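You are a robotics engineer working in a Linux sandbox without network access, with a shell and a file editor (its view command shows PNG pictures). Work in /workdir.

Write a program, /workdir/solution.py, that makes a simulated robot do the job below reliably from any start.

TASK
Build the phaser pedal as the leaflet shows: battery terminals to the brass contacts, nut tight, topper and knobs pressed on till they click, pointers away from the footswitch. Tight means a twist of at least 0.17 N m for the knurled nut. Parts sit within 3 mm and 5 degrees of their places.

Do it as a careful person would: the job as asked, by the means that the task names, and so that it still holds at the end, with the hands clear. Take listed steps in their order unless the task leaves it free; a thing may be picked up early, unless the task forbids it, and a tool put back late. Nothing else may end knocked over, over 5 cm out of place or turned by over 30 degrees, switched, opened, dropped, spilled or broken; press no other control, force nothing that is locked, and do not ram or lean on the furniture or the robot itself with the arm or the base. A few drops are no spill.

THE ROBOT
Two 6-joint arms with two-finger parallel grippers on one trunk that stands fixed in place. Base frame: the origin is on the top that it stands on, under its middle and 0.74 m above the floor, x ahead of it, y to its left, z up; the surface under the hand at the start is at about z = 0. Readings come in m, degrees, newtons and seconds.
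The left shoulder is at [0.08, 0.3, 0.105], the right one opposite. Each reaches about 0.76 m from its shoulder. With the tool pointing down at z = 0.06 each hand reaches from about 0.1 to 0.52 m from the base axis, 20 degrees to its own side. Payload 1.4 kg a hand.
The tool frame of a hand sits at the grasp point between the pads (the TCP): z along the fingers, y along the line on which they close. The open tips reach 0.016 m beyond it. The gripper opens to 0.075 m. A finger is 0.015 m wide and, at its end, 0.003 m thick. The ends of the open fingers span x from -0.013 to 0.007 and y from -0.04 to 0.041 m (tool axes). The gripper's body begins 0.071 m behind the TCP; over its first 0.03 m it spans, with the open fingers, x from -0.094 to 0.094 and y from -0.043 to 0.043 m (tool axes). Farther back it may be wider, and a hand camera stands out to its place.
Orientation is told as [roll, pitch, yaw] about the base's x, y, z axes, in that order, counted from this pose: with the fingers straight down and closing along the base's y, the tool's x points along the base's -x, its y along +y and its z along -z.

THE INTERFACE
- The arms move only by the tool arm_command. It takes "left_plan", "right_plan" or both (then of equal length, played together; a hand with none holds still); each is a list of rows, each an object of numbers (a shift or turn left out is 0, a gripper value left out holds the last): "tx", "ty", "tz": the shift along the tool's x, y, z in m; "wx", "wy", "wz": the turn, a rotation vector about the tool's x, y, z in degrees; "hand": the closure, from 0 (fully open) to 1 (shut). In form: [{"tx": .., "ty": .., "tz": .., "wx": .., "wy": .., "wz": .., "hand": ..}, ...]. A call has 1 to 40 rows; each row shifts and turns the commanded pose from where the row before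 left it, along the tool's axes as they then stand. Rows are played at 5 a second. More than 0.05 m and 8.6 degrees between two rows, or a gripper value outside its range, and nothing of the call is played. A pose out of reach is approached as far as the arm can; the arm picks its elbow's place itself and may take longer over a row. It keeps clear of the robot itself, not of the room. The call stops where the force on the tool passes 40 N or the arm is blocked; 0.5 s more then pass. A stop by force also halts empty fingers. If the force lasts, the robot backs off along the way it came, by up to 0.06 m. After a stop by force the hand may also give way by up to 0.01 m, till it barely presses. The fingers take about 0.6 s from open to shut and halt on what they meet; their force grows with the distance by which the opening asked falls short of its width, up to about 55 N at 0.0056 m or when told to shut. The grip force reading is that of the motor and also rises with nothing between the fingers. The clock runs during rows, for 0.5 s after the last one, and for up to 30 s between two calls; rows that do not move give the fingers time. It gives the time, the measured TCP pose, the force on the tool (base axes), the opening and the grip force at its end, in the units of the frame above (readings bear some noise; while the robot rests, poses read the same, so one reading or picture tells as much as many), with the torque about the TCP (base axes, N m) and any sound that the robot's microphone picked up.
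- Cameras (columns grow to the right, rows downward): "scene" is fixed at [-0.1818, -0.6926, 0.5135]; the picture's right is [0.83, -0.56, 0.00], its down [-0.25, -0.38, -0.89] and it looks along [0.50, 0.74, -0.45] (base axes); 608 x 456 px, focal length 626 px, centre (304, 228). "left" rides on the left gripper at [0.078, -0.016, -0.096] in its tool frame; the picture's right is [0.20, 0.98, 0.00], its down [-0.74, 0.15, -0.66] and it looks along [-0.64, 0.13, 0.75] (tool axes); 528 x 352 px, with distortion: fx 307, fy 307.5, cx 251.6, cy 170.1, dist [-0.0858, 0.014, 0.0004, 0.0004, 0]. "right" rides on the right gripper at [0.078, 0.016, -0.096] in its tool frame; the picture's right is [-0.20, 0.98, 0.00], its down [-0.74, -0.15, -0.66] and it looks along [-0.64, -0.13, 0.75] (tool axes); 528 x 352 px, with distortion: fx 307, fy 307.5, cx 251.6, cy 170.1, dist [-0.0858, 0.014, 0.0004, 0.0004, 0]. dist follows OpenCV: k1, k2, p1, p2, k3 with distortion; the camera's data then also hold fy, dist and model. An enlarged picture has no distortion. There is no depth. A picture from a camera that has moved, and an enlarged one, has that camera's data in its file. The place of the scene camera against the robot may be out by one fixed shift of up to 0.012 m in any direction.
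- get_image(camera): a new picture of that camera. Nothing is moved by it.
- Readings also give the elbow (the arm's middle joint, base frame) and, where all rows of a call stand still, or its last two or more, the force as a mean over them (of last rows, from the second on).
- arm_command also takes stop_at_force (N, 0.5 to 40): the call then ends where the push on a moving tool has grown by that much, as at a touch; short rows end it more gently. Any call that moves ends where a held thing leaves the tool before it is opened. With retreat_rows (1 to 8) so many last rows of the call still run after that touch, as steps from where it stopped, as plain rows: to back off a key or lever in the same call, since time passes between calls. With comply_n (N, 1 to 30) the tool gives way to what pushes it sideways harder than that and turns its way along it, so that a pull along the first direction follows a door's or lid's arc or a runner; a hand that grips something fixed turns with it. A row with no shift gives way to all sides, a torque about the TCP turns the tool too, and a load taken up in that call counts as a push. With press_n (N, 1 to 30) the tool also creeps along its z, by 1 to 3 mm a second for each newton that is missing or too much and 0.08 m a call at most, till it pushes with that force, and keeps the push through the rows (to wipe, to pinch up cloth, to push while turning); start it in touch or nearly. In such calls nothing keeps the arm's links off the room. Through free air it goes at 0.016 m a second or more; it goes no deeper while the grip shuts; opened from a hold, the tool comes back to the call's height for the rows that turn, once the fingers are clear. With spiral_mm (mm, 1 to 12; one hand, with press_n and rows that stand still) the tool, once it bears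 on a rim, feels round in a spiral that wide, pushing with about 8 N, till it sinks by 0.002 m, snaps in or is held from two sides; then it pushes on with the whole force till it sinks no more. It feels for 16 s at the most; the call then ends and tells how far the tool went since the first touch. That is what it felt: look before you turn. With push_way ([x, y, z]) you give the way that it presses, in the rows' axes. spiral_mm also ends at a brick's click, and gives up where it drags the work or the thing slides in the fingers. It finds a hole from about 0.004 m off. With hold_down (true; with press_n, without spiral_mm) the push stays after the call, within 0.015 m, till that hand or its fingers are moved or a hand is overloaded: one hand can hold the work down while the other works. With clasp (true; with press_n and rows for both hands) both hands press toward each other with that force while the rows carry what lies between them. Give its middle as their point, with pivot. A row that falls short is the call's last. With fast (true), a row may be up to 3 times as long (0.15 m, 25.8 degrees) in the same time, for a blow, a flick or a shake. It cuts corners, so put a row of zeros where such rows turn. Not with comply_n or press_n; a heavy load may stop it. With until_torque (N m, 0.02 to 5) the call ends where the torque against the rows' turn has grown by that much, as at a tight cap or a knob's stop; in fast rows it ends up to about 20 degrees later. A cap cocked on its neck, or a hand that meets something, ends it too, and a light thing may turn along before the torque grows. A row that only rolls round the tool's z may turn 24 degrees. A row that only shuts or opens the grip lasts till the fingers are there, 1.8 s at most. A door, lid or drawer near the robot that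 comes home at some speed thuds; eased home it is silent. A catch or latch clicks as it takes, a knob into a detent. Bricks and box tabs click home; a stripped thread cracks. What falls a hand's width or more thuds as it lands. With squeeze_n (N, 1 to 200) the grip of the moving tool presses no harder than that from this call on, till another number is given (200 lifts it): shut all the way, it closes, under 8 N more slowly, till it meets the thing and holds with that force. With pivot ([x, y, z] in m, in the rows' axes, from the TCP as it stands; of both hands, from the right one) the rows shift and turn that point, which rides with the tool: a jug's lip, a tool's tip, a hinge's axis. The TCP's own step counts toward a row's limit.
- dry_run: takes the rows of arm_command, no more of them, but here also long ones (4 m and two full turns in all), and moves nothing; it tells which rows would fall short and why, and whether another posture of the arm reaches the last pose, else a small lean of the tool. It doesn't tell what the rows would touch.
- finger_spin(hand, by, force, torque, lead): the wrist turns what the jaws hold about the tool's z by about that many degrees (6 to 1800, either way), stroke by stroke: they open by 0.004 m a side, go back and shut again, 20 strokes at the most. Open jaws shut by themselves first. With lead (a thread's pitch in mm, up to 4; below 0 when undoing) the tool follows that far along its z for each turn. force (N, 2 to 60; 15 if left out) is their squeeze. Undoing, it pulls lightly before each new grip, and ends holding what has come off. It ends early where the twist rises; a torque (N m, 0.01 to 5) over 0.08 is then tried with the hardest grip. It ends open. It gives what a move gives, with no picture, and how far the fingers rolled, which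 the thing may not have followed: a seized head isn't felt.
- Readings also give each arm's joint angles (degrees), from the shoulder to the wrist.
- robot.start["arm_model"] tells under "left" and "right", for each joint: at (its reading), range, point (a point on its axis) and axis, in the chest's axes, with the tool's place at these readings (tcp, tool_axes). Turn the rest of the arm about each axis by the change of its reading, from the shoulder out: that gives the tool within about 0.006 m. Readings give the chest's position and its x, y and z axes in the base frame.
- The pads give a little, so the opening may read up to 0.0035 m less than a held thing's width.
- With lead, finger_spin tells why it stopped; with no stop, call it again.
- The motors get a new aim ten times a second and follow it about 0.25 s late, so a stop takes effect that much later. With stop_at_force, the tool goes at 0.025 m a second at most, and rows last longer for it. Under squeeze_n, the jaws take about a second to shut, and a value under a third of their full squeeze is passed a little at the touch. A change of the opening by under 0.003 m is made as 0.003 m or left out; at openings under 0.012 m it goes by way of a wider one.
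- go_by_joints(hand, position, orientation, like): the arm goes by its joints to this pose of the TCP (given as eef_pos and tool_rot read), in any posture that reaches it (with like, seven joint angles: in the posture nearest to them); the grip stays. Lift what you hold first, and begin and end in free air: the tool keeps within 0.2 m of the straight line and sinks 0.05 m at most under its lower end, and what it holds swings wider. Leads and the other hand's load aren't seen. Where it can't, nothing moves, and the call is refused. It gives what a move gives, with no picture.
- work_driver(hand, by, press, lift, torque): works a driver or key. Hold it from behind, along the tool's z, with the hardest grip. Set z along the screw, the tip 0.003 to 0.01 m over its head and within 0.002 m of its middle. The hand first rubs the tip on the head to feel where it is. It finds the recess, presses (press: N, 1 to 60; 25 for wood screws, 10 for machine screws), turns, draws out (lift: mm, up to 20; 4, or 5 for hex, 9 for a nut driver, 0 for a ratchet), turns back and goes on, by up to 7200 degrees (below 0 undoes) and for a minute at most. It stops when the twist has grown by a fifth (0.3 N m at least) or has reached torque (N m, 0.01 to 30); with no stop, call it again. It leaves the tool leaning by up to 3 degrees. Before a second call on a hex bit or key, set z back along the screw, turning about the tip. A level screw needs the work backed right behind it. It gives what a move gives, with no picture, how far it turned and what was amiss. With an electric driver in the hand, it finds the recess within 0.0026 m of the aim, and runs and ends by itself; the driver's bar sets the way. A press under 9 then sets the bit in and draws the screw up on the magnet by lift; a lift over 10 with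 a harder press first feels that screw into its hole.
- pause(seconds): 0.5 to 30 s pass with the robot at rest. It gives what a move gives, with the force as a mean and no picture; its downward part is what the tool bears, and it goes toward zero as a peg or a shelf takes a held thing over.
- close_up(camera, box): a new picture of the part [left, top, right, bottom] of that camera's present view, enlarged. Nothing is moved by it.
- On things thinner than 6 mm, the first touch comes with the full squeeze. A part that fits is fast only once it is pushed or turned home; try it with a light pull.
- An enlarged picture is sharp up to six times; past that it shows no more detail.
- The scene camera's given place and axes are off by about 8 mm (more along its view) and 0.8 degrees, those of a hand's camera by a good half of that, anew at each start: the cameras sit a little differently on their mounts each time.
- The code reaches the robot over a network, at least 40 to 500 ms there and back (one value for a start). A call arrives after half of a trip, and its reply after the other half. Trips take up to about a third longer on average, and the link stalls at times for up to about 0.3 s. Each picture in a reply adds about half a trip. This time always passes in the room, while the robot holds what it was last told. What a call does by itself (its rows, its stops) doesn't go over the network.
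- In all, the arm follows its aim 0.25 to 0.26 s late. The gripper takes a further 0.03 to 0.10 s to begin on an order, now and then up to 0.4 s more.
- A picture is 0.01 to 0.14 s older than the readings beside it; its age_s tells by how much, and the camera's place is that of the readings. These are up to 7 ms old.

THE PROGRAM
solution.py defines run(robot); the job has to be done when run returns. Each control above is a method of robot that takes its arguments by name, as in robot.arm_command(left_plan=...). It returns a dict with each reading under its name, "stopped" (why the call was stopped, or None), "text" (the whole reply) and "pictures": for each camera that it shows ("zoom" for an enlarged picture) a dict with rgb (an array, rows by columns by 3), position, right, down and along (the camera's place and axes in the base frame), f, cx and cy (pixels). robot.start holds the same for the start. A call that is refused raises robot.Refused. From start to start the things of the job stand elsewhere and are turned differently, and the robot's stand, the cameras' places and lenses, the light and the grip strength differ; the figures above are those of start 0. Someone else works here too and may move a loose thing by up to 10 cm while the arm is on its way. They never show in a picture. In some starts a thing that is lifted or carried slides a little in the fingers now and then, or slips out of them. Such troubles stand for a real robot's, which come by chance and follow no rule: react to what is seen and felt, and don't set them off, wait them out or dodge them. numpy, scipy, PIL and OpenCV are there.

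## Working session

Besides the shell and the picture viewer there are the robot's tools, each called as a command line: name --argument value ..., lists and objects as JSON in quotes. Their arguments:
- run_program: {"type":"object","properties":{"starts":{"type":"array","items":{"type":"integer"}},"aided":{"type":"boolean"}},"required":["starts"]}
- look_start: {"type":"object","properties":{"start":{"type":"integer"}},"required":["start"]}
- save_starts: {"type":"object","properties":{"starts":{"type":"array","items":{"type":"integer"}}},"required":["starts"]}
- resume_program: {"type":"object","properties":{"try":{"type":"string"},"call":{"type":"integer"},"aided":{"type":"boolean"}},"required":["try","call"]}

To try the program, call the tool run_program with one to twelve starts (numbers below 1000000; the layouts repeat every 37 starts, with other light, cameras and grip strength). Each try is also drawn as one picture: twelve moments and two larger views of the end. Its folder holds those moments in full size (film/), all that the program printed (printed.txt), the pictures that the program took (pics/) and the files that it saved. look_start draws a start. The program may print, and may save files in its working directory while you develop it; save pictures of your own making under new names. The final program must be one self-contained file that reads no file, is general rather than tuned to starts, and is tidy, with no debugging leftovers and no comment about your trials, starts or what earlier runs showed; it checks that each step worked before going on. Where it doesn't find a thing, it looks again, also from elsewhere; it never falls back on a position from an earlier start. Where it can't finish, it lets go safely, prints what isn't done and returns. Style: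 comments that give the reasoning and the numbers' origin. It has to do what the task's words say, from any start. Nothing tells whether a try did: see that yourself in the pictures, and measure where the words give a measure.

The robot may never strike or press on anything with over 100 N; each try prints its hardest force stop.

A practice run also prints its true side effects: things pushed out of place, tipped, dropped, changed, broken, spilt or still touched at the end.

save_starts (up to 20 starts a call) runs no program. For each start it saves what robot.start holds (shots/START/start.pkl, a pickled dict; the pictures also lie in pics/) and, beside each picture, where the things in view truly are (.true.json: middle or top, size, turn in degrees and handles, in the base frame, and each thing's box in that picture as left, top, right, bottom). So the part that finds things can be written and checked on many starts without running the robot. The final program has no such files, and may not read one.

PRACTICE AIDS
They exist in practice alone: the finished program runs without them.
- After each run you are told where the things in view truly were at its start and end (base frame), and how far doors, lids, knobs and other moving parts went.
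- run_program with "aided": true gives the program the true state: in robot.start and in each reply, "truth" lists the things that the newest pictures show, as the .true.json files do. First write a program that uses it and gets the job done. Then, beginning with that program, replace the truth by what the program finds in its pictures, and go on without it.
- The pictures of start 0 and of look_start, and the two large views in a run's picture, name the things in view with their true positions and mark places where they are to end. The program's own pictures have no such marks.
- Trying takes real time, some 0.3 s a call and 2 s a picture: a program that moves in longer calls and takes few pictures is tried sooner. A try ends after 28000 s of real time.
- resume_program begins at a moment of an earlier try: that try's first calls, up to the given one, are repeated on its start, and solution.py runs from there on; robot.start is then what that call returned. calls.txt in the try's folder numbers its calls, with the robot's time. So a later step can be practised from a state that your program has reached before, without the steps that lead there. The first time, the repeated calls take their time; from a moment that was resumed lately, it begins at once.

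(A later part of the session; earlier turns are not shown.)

```bash
cd /workdir; mkdir -p src; cat > src/a_geom.py <<'EOF'
import cv2
import numpy as np
from scipy.spatial import ConvexHull
from scipy.spatial.transform import Rotation


# ---------------------------------------------------------------------------------------------
# Poses. Everything inside the program is in millimetres and degrees; a pose is a 4 x 4 matrix.
# ---------------------------------------------------------------------------------------------

def pose(place=(0, 0, 0), yaw=0.0, pitch=0.0, roll=0.0):
    out = np.eye(4)
    out[:3, :3] = Rotation.from_euler("xyz", [roll, pitch, yaw], degrees=True).as_matrix()
    out[:3, 3] = place
    return out


def inv(a):
    out = np.eye(4)
    out[:3, :3] = a[:3, :3].T
    out[:3, 3] = -a[:3, :3].T @ a[:3, 3]
    return out


def apply(a, points):
    return np.asarray(points, float) @ a[:3, :3].T + a[:3, 3]


def nudge(a, step):
    """The pose shifted by step[:3] and turned about its own origin by step[3:] (outer axes)."""
    out = a.copy()
    out[:3, 3] += step[:3]
    out[:3, :3] = cv2.Rodrigues(np.radians(np.asarray(step[3:], float)))[0] @ a[:3, :3]
    return out


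def gap(a, b):
    """The step that nudges b into a."""
    turn = Rotation.from_matrix(a[:3, :3] @ b[:3, :3].T).as_rotvec(degrees=True)
    return np.r_[a[:3, 3] - b[:3, 3], turn]


def wrap(angle, period=360.0):
    return (angle + period / 2) % period - period / 2


def yaw_of(a):
    """The heading of a pose, taken from its y axis so that it also serves a hand that points down."""
    return np.degrees(np.arctan2(-a[0, 1], a[1, 1]))


def tilt_of(a):
    return np.degrees(np.arccos(np.clip(a[2, 2], -1, 1)))


def lifted(a, height):
    return nudge(a, [0, 0, height, 0, 0, 0])


def norm(v):
    return float(np.linalg.norm(v))


# The tool's axes with the fingers straight down, closing along y.
DOWN = np.diag([-1.0, 1.0, -1.0, 1.0])


def hand_pose(place, yaw=0.0, pitch=0.0, roll=0.0):
    """A tool pose: fingers down, leaning by pitch and roll in its own heading yaw."""
    return pose(place, yaw, pitch, roll) @ DOWN


# ---------------------------------------------------------------------------------------------
# Shapes: the edges that a thing shows in a picture, and convex solids that hide what is behind.
# ---------------------------------------------------------------------------------------------

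def ring(x, y, z, radius, sides=24, phase=0.0):
    angle = np.radians(phase) + np.arange(sides) * 2 * np.pi / sides
    return np.c_[x + radius * np.cos(angle), y + radius * np.sin(angle), np.full(sides, float(z))]


def rect(x0, x1, y0, y1, z):
    return np.array([[x0, y0, z], [x1, y0, z], [x1, y1, z], [x0, y1, z]], float)


class Shape:
    def __init__(self):
        self.lines = []     # (start, end, weight) of every sharp edge
        self.tubes = []     # (start, end, radius, weight): their outline depends on the view
        self.solids = []    # corner points of convex solids
        self._planes = None

    def loop(self, points, weight=1.0, closed=True):
        points = np.asarray(points, float)
        ends = np.roll(points, -1, 0) if closed else points[1:]
        self.lines += [(a, b, weight) for a, b in zip(points, ends)]

    def solid(self, *points):
        self.solids.append(np.vstack(points))

    def prism(self, low, high, weights=(1, 1, 1)):
        """A convex solid between two outlines; the weights are of its lower, upright and upper edges."""
        self.solid(low, high)
        if weights[0]:
            self.loop(low, weights[0])
        if weights[1]:
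            self.lines += [(a, b, weights[1]) for a, b in zip(low, high)]
        if weights[2]:
            self.loop(high, weights[2])

    def box(self, x0, x1, y0, y1, z0, z1, weights=(1, 1, 1)):
        self.prism(rect(x0, x1, y0, y1, z0), rect(x0, x1, y0, y1, z1), weights)

    def post(self, x, y, z0, z1, radius, weights=(1, 1, 1)):
        """An upright cylinder."""
        self.prism(ring(x, y, z0, radius), ring(x, y, z1, radius), (weights[0], 0, weights[2]))
        self.tubes.append((np.array([x, y, z0], float), np.array([x, y, z1], float), radius, weights[1]))

    def add(self, other, at):
        """Builds another shape in at a pose; returns the whole."""
        self.lines += [(apply(at, a), apply(at, b), w) for a, b, w in other.lines]
        self.tubes += [(apply(at, a), apply(at, b), r, w) for a, b, r, w in other.tubes]
        self.solids += [apply(at, s) for s in other.solids]
        self._planes = None
        return self

    def segments(self, eye):
        """Starts, ends and weights of all edges as seen from the point eye, hidden ones included."""
        found = list(self.lines)
        for a, b, radius, weight in self.tubes:
            axis = (b - a) / norm(b - a)
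            toward = (eye - a) - axis * ((eye - a) @ axis)
            cos = min(radius / norm(toward), 1.0)
            toward = toward / norm(toward)
            for side in (-1, 1):
                out = radius * (cos * toward + side * np.sqrt(1 - cos * cos) * np.cross(axis, toward))
                found.append((a + out, b + out, weight))
        if not found:
            return np.zeros((0, 3)), np.zeros((0, 3)), np.zeros(0)
        return tuple(np.array(column, float) for column in zip(*found))

    def hides(self, eye, points, grow=-0.12):
        """Which points lie behind or in a solid. Shrunk a little, a solid leaves its own edges in view."""
        if self._planes is None:
            self._planes = []
            for corners in self.solids:
                middle = corners.mean(0)
                planes = np.unique(ConvexHull(corners).equations.round(6), axis=0)
                self._planes.append((planes, middle, np.linalg.norm(corners - middle, axis=1).max()))
        rays = points - eye
        length2 = (rays * rays).sum(1)
        hidden = np.zeros(len(points), bool)
        for planes, middle, radius in self._planes:
            to_middle = middle - eye
            miss2 = to_middle @ to_middle - (rays @ to_middle) ** 2 / length2
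            near = np.nonzero((miss2 < (radius + 2 * abs(grow)) ** 2) & ~hidden)[0]
            if not len(near):
                continue
            rate = rays[near] @ planes[:, :3].T
            rate[np.abs(rate) < 1e-9] = 1e-9
            cross = -(planes[:, :3] @ eye + planes[:, 3] - grow) / rate
            enter = np.where(rate < 0, cross, 0).max(1)
            leave = np.where(rate > 0, cross, 1).min(1)
            hidden[near] = enter < leave
        return hidden
EOF
cat > models_p.py <<'EOF'
import sys;sys.path.insert(0,'/workdir/src')
from a_geom import *
def pocket(s,x,y,ax,ay,z0,z1,w,c):
    s.loop(rect(x-ax,x+ax,y-ay,y+ay,z0),.7);s.loop(rect(x-ax,x+ax,y-ay,y+ay,z1))
    s.loop(rect(x-ax+w,x+ax-w,y-ay+w,y+ay-w,z1-c));s.loop(rect(x-ax+w,x+ax-w,y-ay+w,y+ay-w,z0),.5)
    o0,o1,i0,i1=rect(x-ax,x+ax,y-ay,y+ay,z0),rect(x-ax,x+ax,y-ay,y+ay,z1),rect(x-ax+w,x+ax-w,y-ay+w,y+ay-w,z0),rect(x-ax+w,x+ax-w,y-ay+w,y+ay-w,z1-c)
    for k in range(4):
        s.solid(*[a[[k,(k+1)%4]] for a in (o0,o1,i0,i1)])
BASE=dict(t=6,jx=29.5,jy=15,jax=10.3,jay=11.3,jh=10.5,jw=1.7,jc=1,bx=-18.7,by=0,bax=15.7,bay=27,bh=12.5,s0=3.7,s1=61.5,sr=3.6,sh=27,pr=1.9,ph=33.5,fx=-49.5,fax=8.5,fay=8.5,fh=46,br=6,bz=58,tr=4.5,tz=66,cx=66.5,cy=23.5,ca=3,ch=17,cz=21,cc=2,kx=6.7,ka=3.1,ky=-25.5,kz=18)
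def base(p):
    g=type('P',(),p);s=Shape()
    s.box(-75,75,-32,32,0,g.t,(.4,0,1))
    for y in (-g.jy,g.jy): pocket(s,g.jx,y,g.jax,g.jay,g.t,g.jh,g.jw,g.jc)
    pocket(s,g.bx,g.by,g.bax,g.bay,g.t,g.bh,g.jw,g.jc)
    for x in (g.s0,g.s1):
        s.prism(ring(x,0,g.t,g.sr,6,p.get('phase',0)),ring(x,0,g.sh,g.sr,6,p.get('phase',0)))
        s.post(x,0,g.sh,g.ph,g.pr,(0,1,0))
    s.box(g.fx-g.fax,g.fx+g.fax,-g.fay,g.fay,g.t,g.fh)
    s.post(g.fx,0,g.fh,g.bz,g.br,(1,1,.5));s.post(g.fx,0,g.bz,g.tz,g.tr,(0,1,1))
    for a in (-1,1):
        for b in (-1,1):
            q=Shape();q.box(g.cx-g.ca,g.cx+g.ca,g.cy-g.ca,g.cy+g.ca,g.t,g.ch,(1,1,0))
            q.prism(rect(g.cx-g.ca,g.cx+g.ca,g.cy-g.ca,g.cy+g.ca,g.ch),rect(g.cx-g.ca,g.cx+g.ca-g.cc,g.cy-g.ca,g.cy+g.ca-g.cc,g.cz),(0,1,1))
            s.add(q,np.diag([a,b,1,1.]))
    for a in (-1,1): s.box(g.bx+a*g.kx-g.ka,g.bx+a*g.kx+g.ka,g.ky-.5,g.ky+.5,g.bh-.5,g.kz,(0,1,1))
    return s
EOF
cat > src/b_edges.py <<'EOF'
from a_geom import *


# ---------------------------------------------------------------------------------------------
# Pictures, and fitting shapes to their edges.
# ---------------------------------------------------------------------------------------------

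class Picture:
    """A picture without distortion. It is known by the name of its camera's pose in a fit."""

    def __init__(self, data, camera):
        self.camera = camera
        self.rgb = np.ascontiguousarray(data["rgb"])
        self.f, self.centre = float(data["f"]), np.array([data["cx"], data["cy"]]) - 0.5
        self.size = np.array(self.rgb.shape[1::-1])
        # In logarithms an edge is as strong in a shadow as in the light; the offset calms the grain.
        self.log = np.log(cv2.GaussianBlur(self.rgb.astype(np.float32), (0, 0), 0.8) + 24.0)

    def project(self, camera, points):
        local = apply(inv(camera), points)
        depth = np.maximum(local[..., 2], 1e-3)
        return self.centre + self.f * local[..., :2] / depth[..., None], depth

    def inside(self, pixels, margin=3):
        return np.all((pixels >= margin) & (pixels <= self.size - 1 - margin), axis=-1)


def sample(image, pixels):
    """The image's values at pixel positions of any leading shape."""
    flat = pixels.reshape(-1, 2).astype(np.float32)
    count, width = len(flat), 1024
    grid = np.zeros((-(-max(count, 1) // width) * width, 2), np.float32)
    grid[:count] = flat
    values = cv2.remap(image, grid.reshape(-1, width, 2), None, cv2.INTER_LINEAR, borderMode=cv2.BORDER_REPLICATE)
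    return values.reshape((-1,) + image.shape[2:])[:count].reshape(pixels.shape[:-1] + image.shape[2:])


class Outline:
    """Points a few pixels apart on the edges of one thing that a picture should show."""

    def __init__(self, picture, camera, shape, at, screens, spacing=4.0):
        eye = apply(inv(at), camera[:3, 3])
        starts, ends, weights = shape.segments(eye)
        a, depth_a = picture.project(camera, apply(at, starts))
        b, depth_b = picture.project(camera, apply(at, ends))
        length = np.linalg.norm(b - a, axis=1) * (np.minimum(depth_a, depth_b) > 20) * (weights > 0)
        count = np.minimum(np.ceil(length / spacing), 300).astype(int)
        index = np.repeat(np.arange(len(count)), count)
        part = (np.arange(count.sum()) - np.repeat(np.cumsum(count) - count, count) + 0.5) / count[index]
        points = starts[index] + part[:, None] * (ends - starts)[index]
        world = apply(at, points)
        pixels, depth = picture.project(camera, world)
        keep = picture.inside(pixels)
        keep[keep] = ~shape.hides(eye, points[keep])
        for other, other_at, grow in screens:
            back = inv(other_at)
            keep[keep] = ~other.hides(apply(back, camera[:3, 3]), apply(back, world[keep]), grow)
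        self.index, self.part = index[keep], part[keep]
        self.points, self.pixels, self.depth = points[keep], pixels[keep], depth[keep]
        along = (b - a)[self.index] / length[self.index, None]
        self.normals = np.c_[-along[:, 1], along[:, 0]]
        self.weights = (weights * np.minimum(length / np.maximum(count, 1) / spacing, 1))[self.index]

    def profiles(self, picture, reach):
        """The edge strength across each point, in pixel steps from -reach to reach."""
        steps = np.arange(-reach - 1, reach + 2)
        across = self.pixels[:, None] + steps[None, :, None] * self.normals[:, None]
        along = np.c_[self.normals[:, 1], -self.normals[:, 0]][:, None] * 1.5
        before, here, after = (sample(picture.log, across + k * along) for k in (-1, 0, 1))
        mean = (before + here + after) / 3
        slope = np.linalg.norm(mean[:, 2:] - mean[:, :-2], axis=2) / 2
        # An edge that runs across the expected one does not count.
        askew = np.linalg.norm(after - before, axis=2)[:, 1:-1] / 3
        return np.maximum(slope - askew, 0) * picture.inside(across[:, 1:-1], 1)

    def find_edges(self, picture, reach, most=4):
        """Notes, for each point, where the strongest edges across it lie and how much they are trusted."""
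        strength = self.profiles(picture, reach + 1)
        left, mid, right = strength[:, :-2], strength[:, 1:-1], strength[:, 2:]
        peaks = np.where((mid >= left) & (mid > right), mid, 0)
        best = np.argsort(-peaks, axis=1)[:, :most]
        left, mid, right, peaks = (np.take_along_axis(v, best, 1) for v in (left, mid, right, peaks))
        fine = np.clip(0.5 * (left - right) / np.minimum(left - 2 * mid + right, -1e-6), -0.5, 0.5)
        self.found = (self.pixels * self.normals).sum(1)[:, None] + best - reach + fine
        # Grain makes slopes of about 0.01 a pixel; from 0.04 on an edge is surely one.
        self.trust = peaks ** 2 / (peaks ** 2 + 0.03 ** 2)

    def match(self, pixels, spread):
        """The distance from each point to its likeliest edge, and the weight of that match."""
        miss = self.found - (pixels * self.normals).sum(1)[:, None]
        belief = self.trust * np.exp(-0.5 * (miss / np.reshape(spread, (-1, 1))) ** 2)
        total = belief.sum(1)
        return (belief * miss).sum(1) / (total + 1e-12), self.weights * total / (total + 0.15)
EOF
cat > fitgeo.py <<'EOF'
import sys;sys.path.insert(0,'/workdir/src')
from b_edges import *
import json,glob,pickle
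from scipy.optimize import least_squares
np.set_printoptions(precision=2,suppress=True,linewidth=200)
def load(run,n):
    f=glob.glob(f'{run}/pics/{n:03d}_*.json')[0]
    p={k:(np.array(v) if isinstance(v,list) else v) for k,v in json.load(open(f)).items()};p['rgb']=cv2.imread(f[:-5]+'.png')[:,:,::-1]
    return p
def campose(p):
    T=np.eye(4);u,_,vt=np.linalg.svd(np.array([p['right'],p['down'],p['along']]).T);T[:3,:3]=u@vt;T[:3,3]=np.array(p['position'])*1000;return T
def draw(pic,cam,items,scale=2,dots=True):
    im=cv2.resize(pic.rgb[:,:,::-1],None,fx=scale,fy=scale,interpolation=cv2.INTER_CUBIC)
    im=np.clip(255*(im/255.)**0.7,0,255).astype('u1')
    for k,(sh,at) in enumerate(items):
        o=Outline(pic,cam,sh,at,[(a,b,-0.12) for j,(a,b) in enumerate(items) if j!=k],3)
        for u in (o.pixels+.5)*scale-.5: cv2.circle(im,tuple(np.round(u*4).astype(int)),3,[(0,255,0),(255,255,0),(255,0,255),(0,0,255)][k%4],-1,cv2.LINE_AA,2)
    return im
def fitgeo(maker,P,free,pics,cams,sched,prior=1.5):
    """cams: dict key->pose in the object frame"""
    P=dict(P);P0=dict(P);keys=list(cams);I=np.eye(4)
    for spread,usefree in sched:
        sh=maker(P);O=[]
        for pic in pics:
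            o=Outline(pic,cams[pic.camera],sh,I,[]);o.sp=np.maximum(spread*pic.f/o.depth,0.8);o.find_edges(pic,int(np.ceil(2.5*o.sp.max())));O.append(o)
        fr=free if usefree else []
        for it in range(3):
            def pix(P,cams,only=None):
                sh=maker(P);out=[];seg={}
                for pic,o in zip(pics,O):
                    c=cams[pic.camera]
                    if pic.camera not in seg: seg[pic.camera]=sh.segments(c[:3,3])
                    A,B,_=seg[pic.camera]
                    out.append(pic.project(c,A[o.index]+o.part[:,None]*(B-A)[o.index])[0])
                return out
            def val(P,cams): return np.concatenate([(u*o.normals).sum(1) for u,o in zip(pix(P,cams),O)])
            m=[o.match(u,o.sp) for u,o in zip(pix(P,cams),O)];r=np.concatenate([a for a,b in m]);w=np.concatenate([b for a,b in m])
            v0=val(P,cams);J=[]
            for k in fr: J.append((val({**P,k:P[k]+0.01},cams)-v0)/0.01)
            for k in keys:
                for d in np.eye(6): J.append((val(P,{**cams,k:nudge(cams[k],d*0.01)})-v0)/0.01)
            J=np.array(J).T;H=J.T@(J*w[:,None]);g=J.T@(w*r)
            reg=np.r_[np.full(len(fr),4/prior**2),np.tile([.05,.05,.05,.3,.3,.3],len(keys))]
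            g[:len(fr)]+=reg[:len(fr)]*np.array([P0[k]-P[k] for k in fr])
            x=np.linalg.solve(H+np.diag(reg),g)
            for i,k in enumerate(fr):P[k]+=x[i]
            for i,k in enumerate(keys):cams[k]=nudge(cams[k],x[len(fr)+6*i:][:6])
        print(spread,'rms',np.sqrt((w*r*r).sum()/w.sum()).round(2),'inl',(w.sum()/sum(o.weights.sum() for o in O)).round(2))
    print({k:round(float(v),2) for k,v in P.items()})
    return P,cams
def sheet(ims,out,cols=2):
    ims=[cv2.resize(i[::-1,::-1],(ims[0].shape[1],ims[0].shape[0])) for i in ims]
    while len(ims)%cols: ims.append(ims[0]*0)
    cv2.imwrite(out,np.vstack([np.hstack(ims[i:i+cols]) for i in range(0,len(ims),cols)]))
EOF
cat > tmp/fb.py <<'EOF'
import sys;sys.path.insert(0,'.')
from fitgeo import *;from models_p import *
c0=pickle.load(open('tmp/cams0.pkl','rb'));cams={}
for n,(R,C) in c0.items():
    T=np.eye(4);u,_,vt=np.linalg.svd(R);T[:3,:3]=u@vt;T[:3,3]=C;cams[n]=T
pics=[Picture(load('runs/004_start8',n+i),n) for n in cams for i in range(4)]
P=dict(BASE,t=8,jh=12.5,bh=14.5,kz=20,ch=19,cz=23,sh=28,fh=47)
P,cams=fitgeo(base,P,list(P),pics,cams,[(1,0),(.8,1),(.6,1),(.5,1),(.4,1),(.3,1),(.3,1),(.2,1)])
pickle.dump((P,cams),open('tmp/basefit.pkl','wb'))
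sheet([draw(pics[i],cams[pics[i].camera],[(base(P),np.eye(4))],1.7) for i in (1,3,6,13)],'tmp/a.png')
EOF
time python3 tmp/fb.py
```

```text
1 rms 2.33 inl 0.86
0.8 rms 1.44 inl 0.85
0.6 rms 1.04 inl 0.84
0.5 rms 0.9 inl 0.83
0.4 rms 0.8 inl 0.81
0.3 rms 0.69 inl 0.79
0.3 rms 0.67 inl 0.79
0.2 rms 0.63 inl 0.77
{'t': 5.23, 'jx': 28.31, 'jy': 14.4, 'jax': 10.43, 'jay': 11.49, 'jh': 10.3, 'jw': 2.07, 'jc': 1.15, 'bx': -19.18, 'by': -0.01, 'bax': 15.69, 'bay': 25.93, 'bh': 11.27, 's0': 3.06, 's1': 60.66, 'sr': 4.23, 'sh': 24.2, 'pr': 1.88, 'ph': 33.48, 'fx': -49.46, 'fax': 8.38, 'fay': 8.8, 'fh': 42.38, 'br': 6.03, 'bz': 55.71, 'tr': 4.08, 'tz': 64.65, 'cx': 66.17, 'cy': 22.76, 'ca': 3.07, 'ch': 18.68, 'cz': 19.3, 'cc': -0.14, 'kx': 6.59, 'ka': 3.04, 'ky': -24.78, 'kz': 17.23}
real	0m9.256s
user	0m11.178s
sys	0m0.403s
```

View /workdir/tmp/a.png

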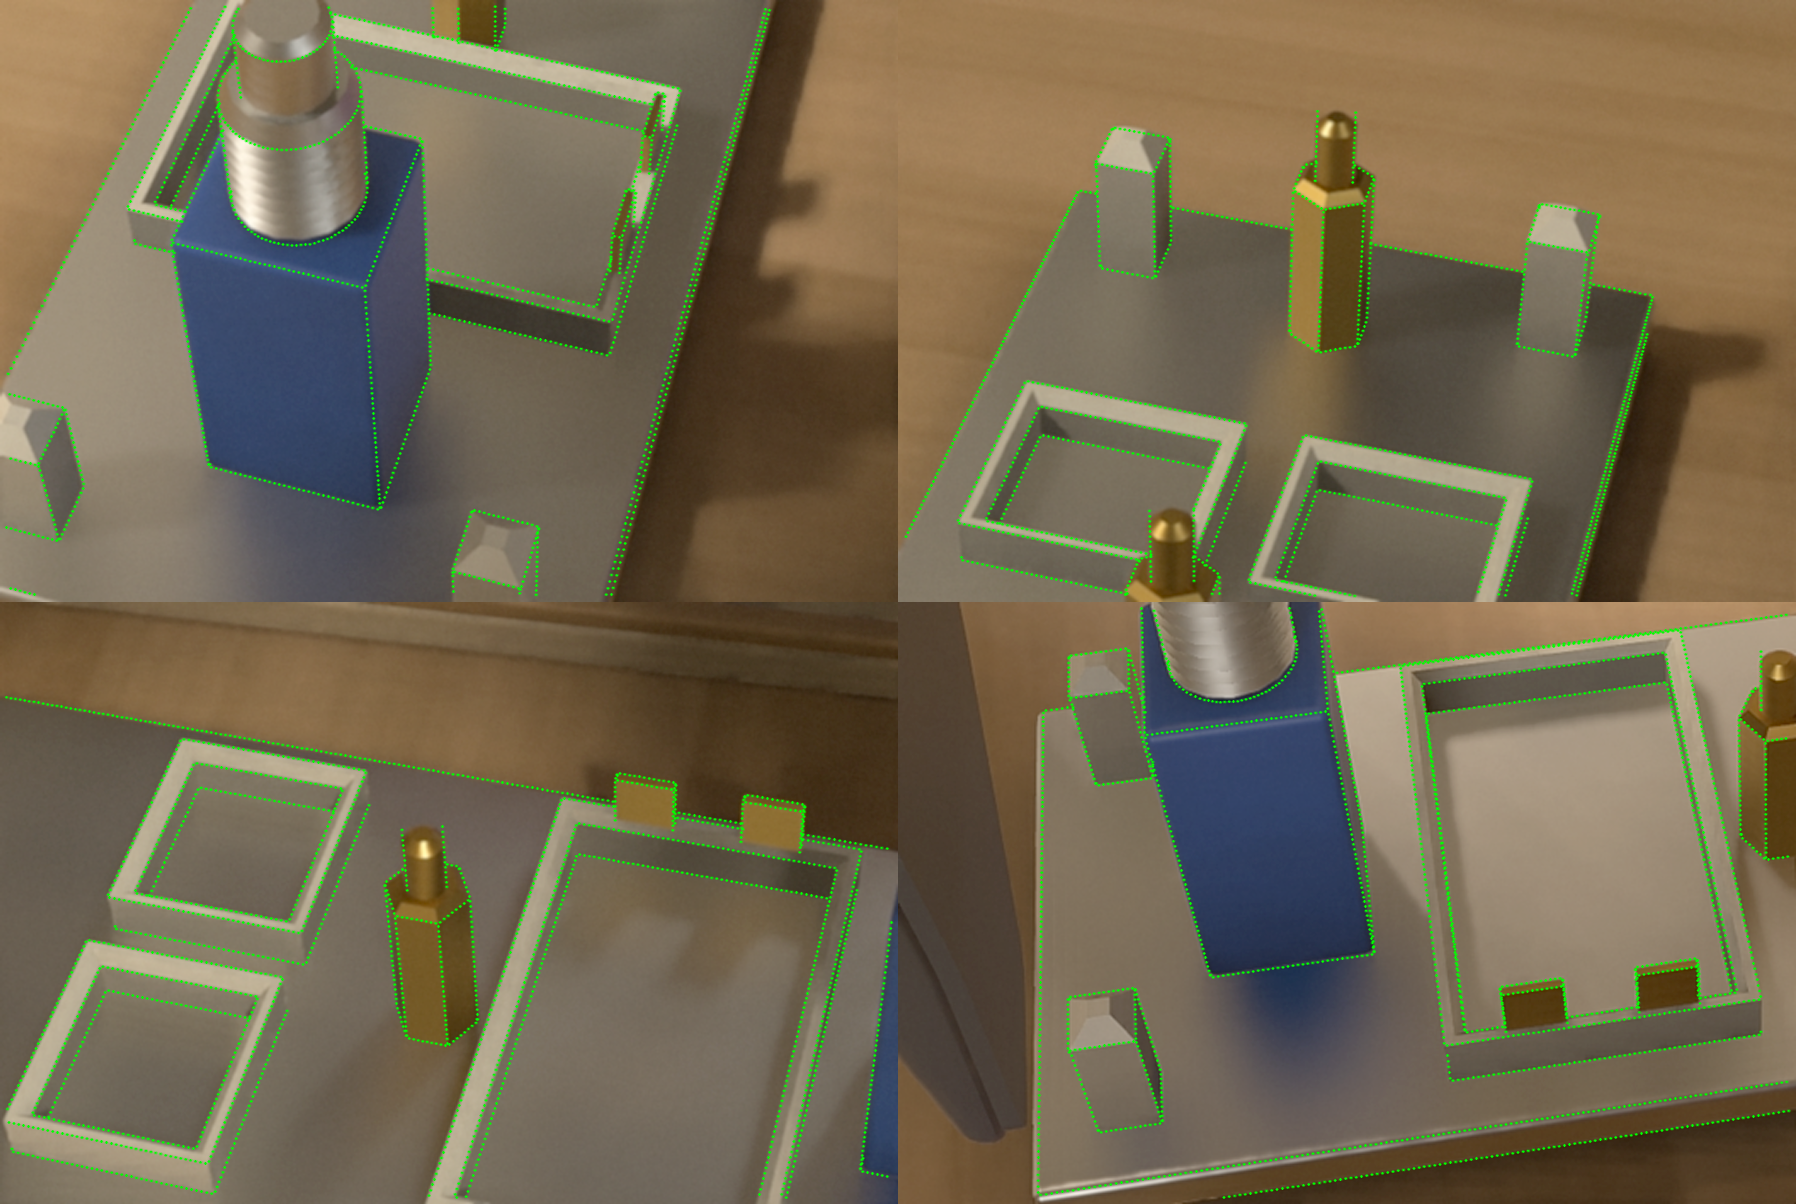

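```bash
cd /workdir; python3 - <<'EOF'
s=open('models_p.py').read()
s=s[:s.index('BASE=')]
s+='''
BASE={'px':74.8,'py':31.9,'t': 5.2, 'jx': 28.5, 'jy': 14.5, 'jax': 10.5, 'jay': 11.5, 'jh': 10.3, 'jw': 2.07, 'jc': 1.15, 'bx': -19.3, 'by': 0, 'bax': 15.8, 'bay': 26.1, 'bh': 11.3, 's0': 3, 's1': 61, 'sr': 4.2, 'sh': 24.3,'sh2':25.2,'sr2':3.3, 'pr': 1.9, 'ph': 31.5, 'fx': -49.8, 'fax': 8.5, 'fay': 8.8, 'fh': 42.7, 'br': 6.03, 'bz': 56,'br2':5,'bz2':57.2, 'tr': 4.1, 'tz': 65.1,'tr2':3,'tz2':66.8, 'cx': 66.6, 'cy': 22.9, 'ca': 3.07, 'ch': 18.5, 'cz': 21.5, 'cc': 1.3, 'kx': 6.6, 'ka': 3.04, 'ky': -24.9, 'kz': 17.3}
def base(p):
    g=type('P',(),p);s=Shape()
    s.box(-g.px,g.px,-g.py,g.py,0,g.t,(.4,0,1))
    for y in (-g.jy,g.jy): pocket(s,g.jx,y,g.jax,g.jay,g.t,g.jh,g.jw,g.jc)
    pocket(s,g.bx,g.by,g.bax,g.bay,g.t,g.bh,g.jw,g.jc)
    for x in (g.s0,g.s1):
        s.prism(ring(x,0,g.t,g.sr,6),ring(x,0,g.sh,g.sr,6))
        s.prism(ring(x,0,g.sh,g.sr,6),ring(x,0,g.sh2,g.sr2,6),(0,0,.5))
        s.post(x,0,g.sh2,g.ph,g.pr,(0,1,0))
    s.box(g.fx-g.fax,g.fx+g.fax,-g.fay,g.fay,g.t,g.fh)
    s.post(g.fx,0,g.fh,g.bz,g.br,(1,1,.5));s.post(g.fx,0,g.bz2,g.tz,g.tr,(.5,1,.5))
    s.prism(ring(g.fx,0,g.bz,g.br),ring(g.fx,0,g.bz2,g.br2),(0,0,0))
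    s.prism(ring(g.fx,0,g.tz,g.tr),ring(g.fx,0,g.tz2,g.tr2),(0,0,1))
    for a in (-g.cx,g.cx):
        for b in (-g.cy,g.cy):
            s.box(a-g.ca,a+g.ca,b-g.ca,b+g.ca,g.t,g.ch,(1,1,1))
            s.prism(rect(a-g.ca,a+g.ca,b-g.ca,b+g.ca,g.ch),rect(a-g.cc,a+g.cc,b-g.cc,b+g.cc,g.cz),(0,1,1))
    for a in (-1,1): s.box(g.bx+a*g.kx-g.ka,g.bx+a*g.kx+g.ka,g.ky-.5,g.ky+.5,g.bh-.5,g.kz,(0,1,1))
    return s
JACK=dict(ax=8,ay=9,h=20,nr=5,nl=9,nz=10,hr=3)
def jack(p):
    g=type('P',(),p);s=Shape();s.box(-g.ax,g.ax,-g.ay,g.ay,0,g.h)
    n=Shape();n.post(0,0,0,g.nl,g.nr);n.loop(ring(0,0,g.nl,g.hr))
    return s.add(n,pose((0,-g.ay,g.nz),roll=90))
BATT=dict(ax=13,y0=-23,y1=23,h=17,b0=-22.5,b1=-13,c=.8,tx=6.3,tz=8.5,tr=3,tl=1.2)
def batt(p):
    g=type('P',(),p);s=Shape()
    s.box(-g.ax,g.ax,g.y0,g.y1,0,g.h-g.c,(1,1,.7))
    s.prism(rect(-g.ax,g.ax,g.y0,g.y1,g.h-g.c),rect(-g.ax+g.c,g.ax-g.c,g.y0+g.c,g.y1-g.c,g.h),(0,0,.7))
    for y in (g.b0,g.b1): s.loop([[-g.ax,y,0],[-g.ax,y,g.h],[g.ax,y,g.h],[g.ax,y,0]],1,False)
    for a in (-1,1):
        n=Shape();n.post(0,0,0,g.tl,g.tr,(0,0,1));s.add(n,pose((a*g.tx,g.y0,g.tz),roll=90))
    return s
BOARD=dict(ax=34,ay=23,t=1.6,h0=-29,h1=29,hr=2.6,p0=-10,p1=18,py=14.5,r1=7.5,z1=8,r1b=6.3,z1b=9.5,r2=4,z2=22,r3=3,z3=32.5,r4=2,z4=34,ix0=-28,ix1=-10,iy0=12,iy1=19,iz=5,cx0=-28,cx1=-18,cy=-17,cr=2.7,cz=9)
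def board(p):
    g=type('P',(),p);s=Shape();s.box(-g.ax,g.ax,-g.ay,g.ay,0,g.t)
    for x in (g.h0,g.h1): s.loop(ring(x,0,g.t,g.hr,16))
    for x,y in ((g.p0,0),(g.p1,g.py),(g.p1,-g.py)):
        s.post(x,y,g.t,g.z1,g.r1);s.prism(ring(x,y,g.z1,g.r1),ring(x,y,g.z1b,g.r1b),(0,0,.7))
        s.post(x,y,g.z1b,g.z2,g.r2);s.post(x,y,g.z2,g.z3,g.r3,(.5,1,.5));s.prism(ring(x,y,g.z3,g.r3),ring(x,y,g.z4,g.r4),(0,0,1))
    s.box(g.ix0,g.ix1,g.iy0,g.iy1,g.t,g.iz)
    for x in (g.cx0,g.cx1): s.post(x,g.cy,g.t,g.cz,g.cr)
    return s
SHELL=dict(ax=72,ay=29,h=42,fx=-50,fr=6.8,p0=22,p1=50,py=14.5,pr=4.7,s0=22.5,s1=34.5,sh=16)
def shell(p):
    g=type('P',(),p);s=Shape();s.box(-g.ax,g.ax,-g.ay,g.ay,0,g.h)
    s.loop(ring(g.fx,0,g.h,g.fr))
    for x,y in ((g.p0,0),(g.p1,g.py),(g.p1,-g.py)): s.loop(ring(x,y,g.h,g.pr))
    for y in (-g.ay,g.ay): s.loop([[g.s0,y,0],[g.s0,y,g.sh],[g.s1,y,g.sh],[g.s1,y,0]],1,False)
    return s
NUT=dict(r=12.5,h=9,ri=6.3,ph=0)
def nut(p):
    g=type('P',(),p);s=Shape();s.prism(ring(0,0,0,g.r,12,g.ph),ring(0,0,g.h,g.r,12,g.ph),(1,.3,1));s.loop(ring(0,0,g.h,g.ri));return s
TOP=dict(r=10,h=12,r2=6,h2=13.5)
def top(p):
    g=type('P',(),p);s=Shape();s.post(0,0,0,g.h,g.r);s.solid(ring(0,0,g.h,g.r),ring(0,0,g.h2,g.r2));return s
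KNOB=dict(r=8,h=16,r2=7,h2=17,a=1,x0=.5,x1=7)
def knob(p):
    g=type('P',(),p);s=Shape();s.post(0,0,0,g.h,g.r);s.prism(ring(0,0,g.h,g.r),ring(0,0,g.h2,g.r2),(0,0,1));s.loop(rect(g.x0,g.x1,-g.a,g.a,g.h2+.1));return s
'''
open('models_p.py','w').write(s)
EOF
cat >> fitgeo.py <<'EOF'
def respmaps(pic,blur):
    gx=cv2.Sobel(pic.log,-1,1,0)/8;gy=cv2.Sobel(pic.log,-1,0,1)/8;out=[]
    for k in range(8):
        c,s=np.cos(k*np.pi/8),np.sin(k*np.pi/8)
        a=np.maximum(np.linalg.norm(c*gx+s*gy,axis=2)-np.linalg.norm(-s*gx+c*gy,axis=2),0).astype('f4')
        a=a*a/(a*a+.03**2)
        out.append(cv2.GaussianBlur(cv2.dilate(a,np.ones((blur*2+1,)*2,'u1')),(0,0),blur))
    out=np.array(out);return out-0.7*out.mean(0)
def coarse(pic,cam,sh,R=110):
    M=np.pad(respmaps(pic,2),((0,0),(R,R),(R,R)));best=(-9,)
    for dz in (-.06,-.03,0,.03,.06):
      for yaw in (-3,0,3):
        c=pose(yaw=yaw)@cam;c[:3,3]*=1+dz
        o=Outline(pic,c,sh,np.eye(4),[]);k=np.round(np.arctan2(o.normals[:,1],o.normals[:,0])/np.pi*8).astype(int)%8
        S=np.zeros((2*R+1,2*R+1),'f4')
        for (u,v),kk,w in zip(np.round(o.pixels).astype(int),k,o.weights): S+=w*M[kk,v:v+2*R+1,u:u+2*R+1]
        S/=o.weights.sum();v,u=np.unravel_index(S.argmax(),S.shape)
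        if S.max()>best[0]:
            d=o.depth.mean()/pic.f;best=(S.max(),nudge(c,np.r_[-(c[:3,0]*(u-R)+c[:3,1]*(v-R))*d,0,0,0]))
    return best[1]
EOF
cat > tmp/fb.py <<'EOF'
import sys;sys.path.insert(0,'.')
from fitgeo import *;from models_p import *
run='runs/004_start8'
_,cams=pickle.load(open('tmp/basefit.pkl','rb'))
pics=[Picture(load(run,n+i),n) for n in cams for i in range(4)]
P,cams=fitgeo(base,BASE,[k for k in BASE if k not in('s0','s1')],pics,cams,[(.6,0),(.5,1),(.4,1),(.3,1),(.3,1),(.2,1),(.2,1)])
pickle.dump((P,cams),open('tmp/basefit2.pkl','wb'))
ims=[]
for mk,P,at,ns,fix in [(jack,JACK,pose((248,274.5,6),2),(4,15,26),['h']),(batt,BATT,pose((367,233,6),2),(8,18,29),['ax']),(board,BOARD,pose((270,200,15),2),(11,22,33),['ax']),(shell,SHELL,pose((288,-150,6),1),(62,76),['ax']),(nut,NUT,pose((229,-209,6),1),(65,79),['h']),(top,TOP,pose((259,-252,6),1),(69,83),['r']),(knob,KNOB,pose((289,-208,6),1),(72,86),['r'])]:
    pics=[Picture(load(run,n),n) for n in ns]
    cams={n:coarse(p,inv(at)@campose(load(run,n)),mk(P)) for n,p in zip(ns,pics)}
    P,cams=fitgeo(mk,P,[k for k in P if k not in fix],pics,cams,[(1.2,0),(1.2,1),(1,1),(.8,1),(.6,1),(.5,1),(.4,1),(.3,1),(.2,1)])
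    ims+=[draw(p,cams[p.camera],[(mk(P),np.eye(4))],1.15) for p in pics]
sheet(ims[:9],'tmp/a.png',3);sheet(ims[9:],'tmp/b.png',3)
EOF
python3 tmp/fb.py | grep -E "^0.2|\{"
```

```text
0.2 rms 0.6 inl 0.76
0.2 rms 0.6 inl 0.76
{'px': 75.57, 'py': 31.92, 't': 5.63, 'jx': 28.47, 'jy': 14.45, 'jax': 10.51, 'jay': 11.54, 'jh': 10.65, 'jw': 2.1, 'jc': 1.14, 'bx': -19.33, 'by': 0.01, 'bax': 15.8, 'bay': 26.03, 'bh': 11.64, 's0': 3.0, 's1': 61.0, 'sr': 4.25, 'sh': 24.68, 'sh2': 26.02, 'sr2': 3.37, 'pr': 1.86, 'ph': 31.5, 'fx': -49.81, 'fax': 8.41, 'fay': 8.82, 'fh': 43.23, 'br': 6.08, 'bz': 56.35, 'br2': 5.0, 'bz2': 58.28, 'tr': 4.08, 'tz': 65.24, 'tr2': 3.08, 'tz2': 66.51, 'cx': 66.62, 'cy': 22.9, 'ca': 3.12, 'ch': 19.74, 'cz': 21.86, 'cc': 1.11, 'kx': 6.64, 'ka': 3.05, 'ky': -24.85, 'kz': 17.69}
0.2 rms 0.47 inl 0.83
{'ax': 8.5, 'ay': 9.49, 'h': 20.0, 'nr': 5.27, 'nl': 9.07, 'nz': 10.84, 'hr': 3.21}
0.2 rms 0.84 inl 0.82
{'ax': 13.0, 'y0': -22.42, 'y1': 21.84, 'h': 15.63, 'b0': -22.41, 'b1': -12.51, 'c': 0.04, 'tx': 6.58, 'tz': 7.19, 'tr': 3.05, 'tl': 1.37}
0.2 rms 0.66 inl 0.75
{'ax': 34.0, 'ay': 23.09, 't': 0.56, 'h0': -28.75, 'h1': 28.46, 'hr': 2.69, 'p0': -12.59, 'p1': 14.44, 'py': 14.02, 'r1': 7.8, 'z1': 8.81, 'r1b': 6.83, 'z1b': 10.24, 'r2': 4.23, 'z2': 21.34, 'r3': 3.01, 'z3': 31.95, 'r4': 3.09, 'z4': 31.94, 'ix0': -27.08, 'ix1': -9.27, 'iy0': 12.13, 'iy1': 19.93, 'iz': 4.6, 'cx0': -31.28, 'cx1': -21.14, 'cy': -15.33, 'cr': 2.57, 'cz': 8.98}
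0.2 rms 0.31 inl 0.77
{'ax': 72.0, 'ay': 29.11, 'h': 41.74, 'fx': -48.94, 'fr': 6.57, 'p0': 19.28, 'p1': 46.34, 'py': 14.05, 'pr': 4.96, 's0': 21.58, 's1': 34.33, 'sh': 17.26}
0.2 rms 0.29 inl 0.83
{'r': 12.63, 'h': 9.0, 'ri': 6.38, 'ph': 0.02}
0.2 rms 0.38 inl 0.86
{'r': 10.0, 'h': 12.04, 'r2': 6.0, 'h2': 13.5}
0.2 rms 0.73 inl 0.82
{'r': 8.0, 'h': 15.88, 'r2': 8.0, 'h2': 15.91, 'a': 1.02, 'x0': 0.85, 'x1': 8.01}
```

View /workdir/tmp/a.png

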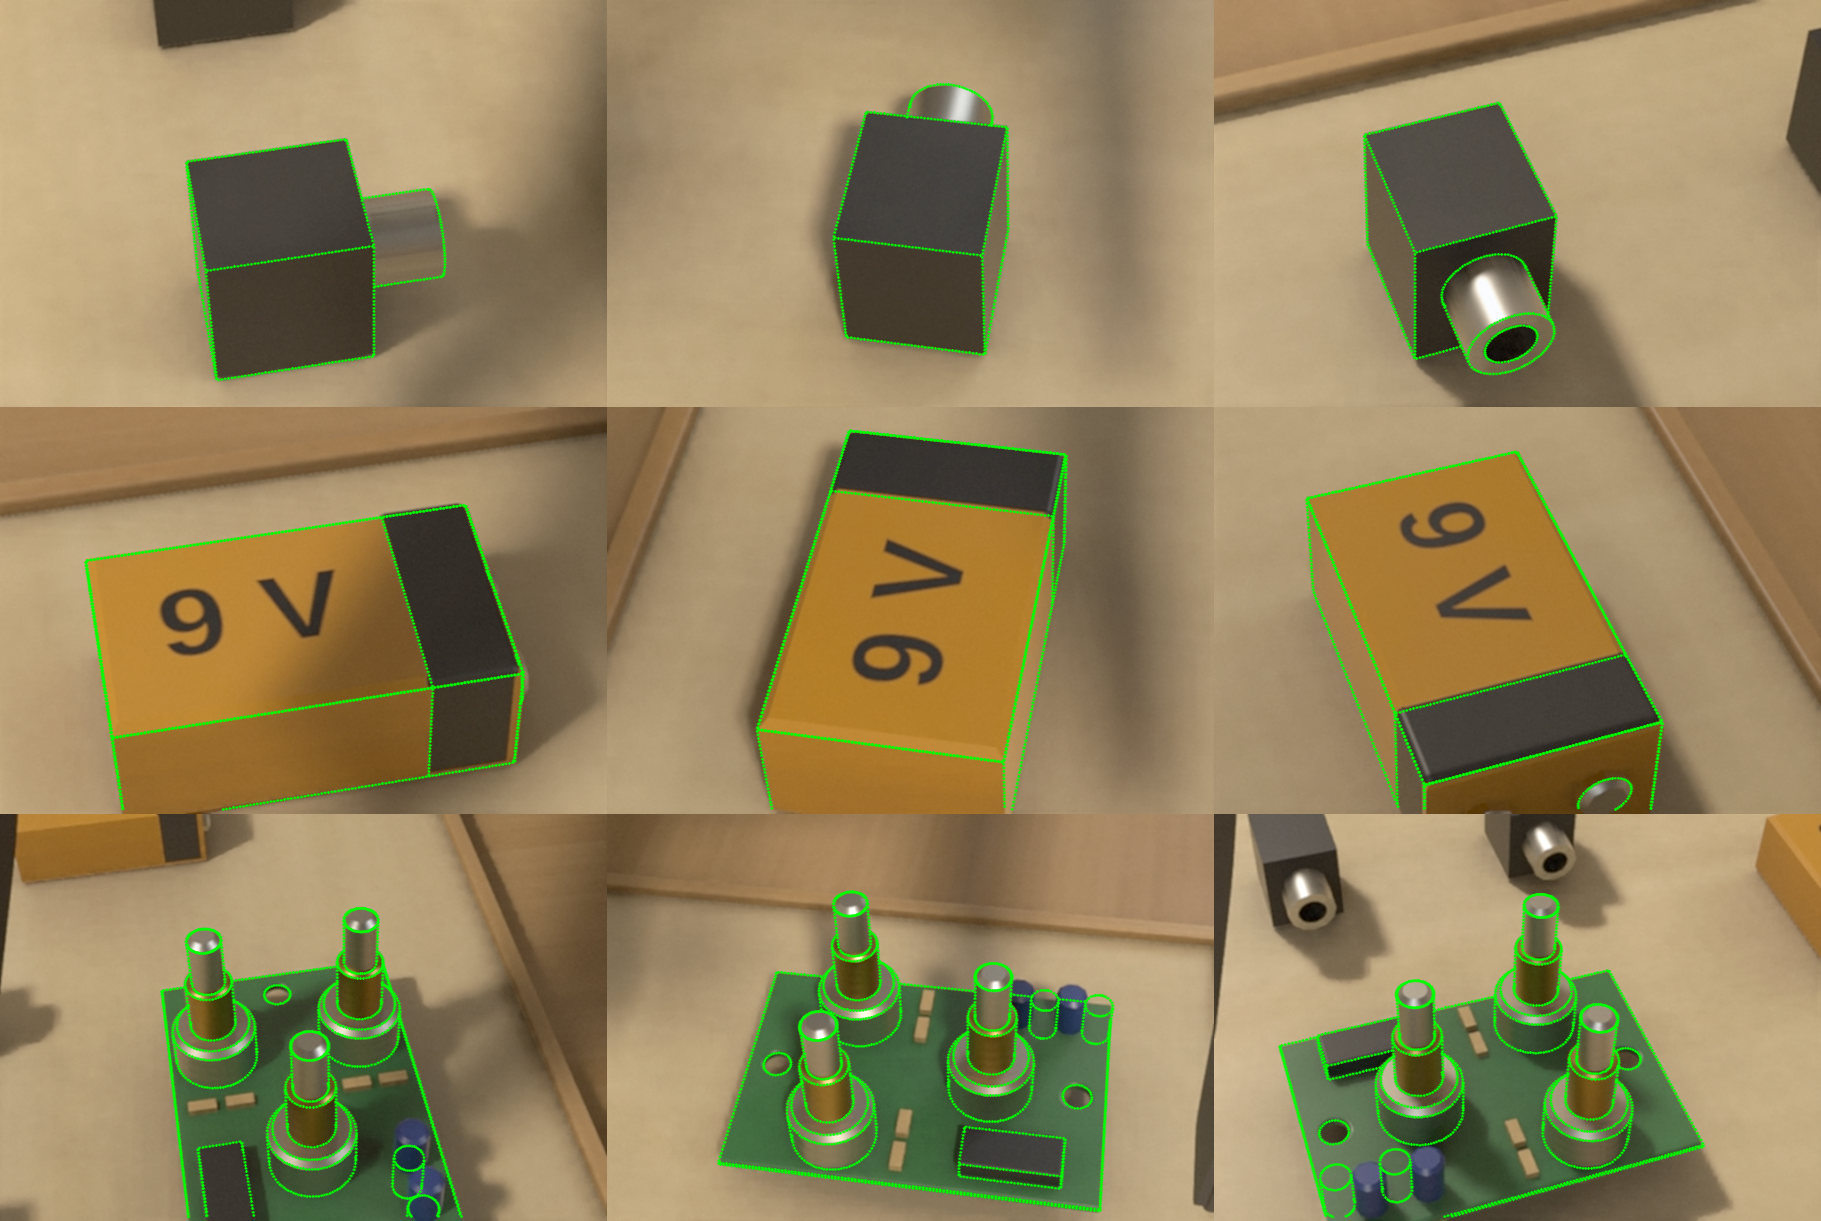

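```bash
cd /workdir; cat src/a_geom.py > solution.py; cat >> solution.py <<'EOF'
import pickle
CAM={'left':np.array([78,-16,-96.]),'right':np.array([78,16,-96.])}
def rd(st,h): 
    r=st[h+'_tool_rot'];return hand_pose(np.array(st[h+'_eef_pos'])*1000,r[2],r[1],r[0])
def run(robot):
    st=robot.start;log=[];cmd={h:rd(st,h) for h in CAM}
    rng=np.random.default_rng(1)
    def go(h,T,hand=None,tail=1):
        nonlocal st
        a=cmd[h];g=gap(T,a);n=int(max(2,np.ceil(norm(g[:3])/25),np.ceil(norm(g[3:])/7)));rows=[]
        for i in range(n):
            b=nudge(cmd[h],g*(i+1)/n);d=inv(a)@b;w=Rotation.from_matrix(d[:3,:3]).as_rotvec(degrees=True);a=b
            rows.append(dict(zip(['tx','ty','tz','wx','wy','wz'],map(float,np.r_[d[:3,3]/1000,w]))))
            if hand is not None: rows[-1]['hand']=hand
        st=robot.arm_command(**{h+'_plan':rows+[{}]*tail});cmd[h]=T
        bad=[l for l in st['text'].split('\n') if 'reach' in l]
        if bad or st['stopped']: print(bad,st['stopped']);cmd[h]=rd(st,h)
    def shot(h,X=None,size=200,tag=''):
        if X is None: box=[0,0,528,352]
        else:
            T=rd(st,h);s=1 if h=='left' else -1
            ax=np.array([[.2*s,.98,0],[-.74,.15*s,-.66],[-.64,.13*s,.75]]);d=ax@(apply(inv(T),X)-CAM[h])
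            uv=np.array([251.6,170.1])+307*d[:2]/d[2];w=np.clip(307*size/d[2],88,528);hh=w*2/3
            l=np.clip(uv[0]-w/2,0,528-w);t=np.clip(uv[1]-hh/2,0,352-hh);box=[l,t,l+w,t+hh]
        r=robot.close_up(camera=h,box=[float(b) for b in box])
        log.append(dict(tag=tag,h=h,pic=r['pictures']['zoom'],st={k:v for k,v in st.items() if k not in('pictures','text')},truth=r.get('truth'),cmd=cmd[h]))
    def view(X,yaw,d,pitch=0,roll=0,h='left'):
        T=hand_pose((0,0,0),yaw,pitch,roll);T[:3,3]=X+T[:3,:3]@CAM[h]/norm(CAM[h])*d;return T
    B=[t for t in st['truth'] if t['name']=='pedal base'][0];B=np.array(B['centre'])*1000;B[2]=20
    for h in CAM:
        go(h,hand_pose((300,300 if h=='left' else -300,140)))
        for c in (1,.5,0): go(h,cmd[h],c,4);shot(h,tag='own')
    go('left',hand_pose((300,130,150),-70,-20))
    for yaw in (90,45,0,135,170):
        go('right',hand_pose((350,-80,110),yaw));shot('left',(350,-80,140),220,'grip')
    go('right',cmd['right'],1,4);shot('left',(350,-80,140),220,'grip')
    go('right',hand_pose((350,-80,110),90));shot('left',(350,-80,140),220,'grip')
    go('right',hand_pose((300,-300,140)),0)
    for h,s in (('left',-1),('right',1)):
        for yaw in (0,30,60,90,120,150,100,50,-20):
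            for k in range(2):
                X=B+np.r_[rng.uniform(-20,20,2),0]
                T=view(X,s*yaw,rng.uniform(125,150),rng.uniform(-15,5),rng.uniform(-8,8),h)
                T[2,3]=max(T[2,3],105)
                go(h,T);shot(h,B,230,'cal')
        go(h,hand_pose((300,-s*300,140)))
    pickle.dump((robot.start['arm_model'],log),open('log.pkl','wb'))
EOF
```

```text
(no output)
```

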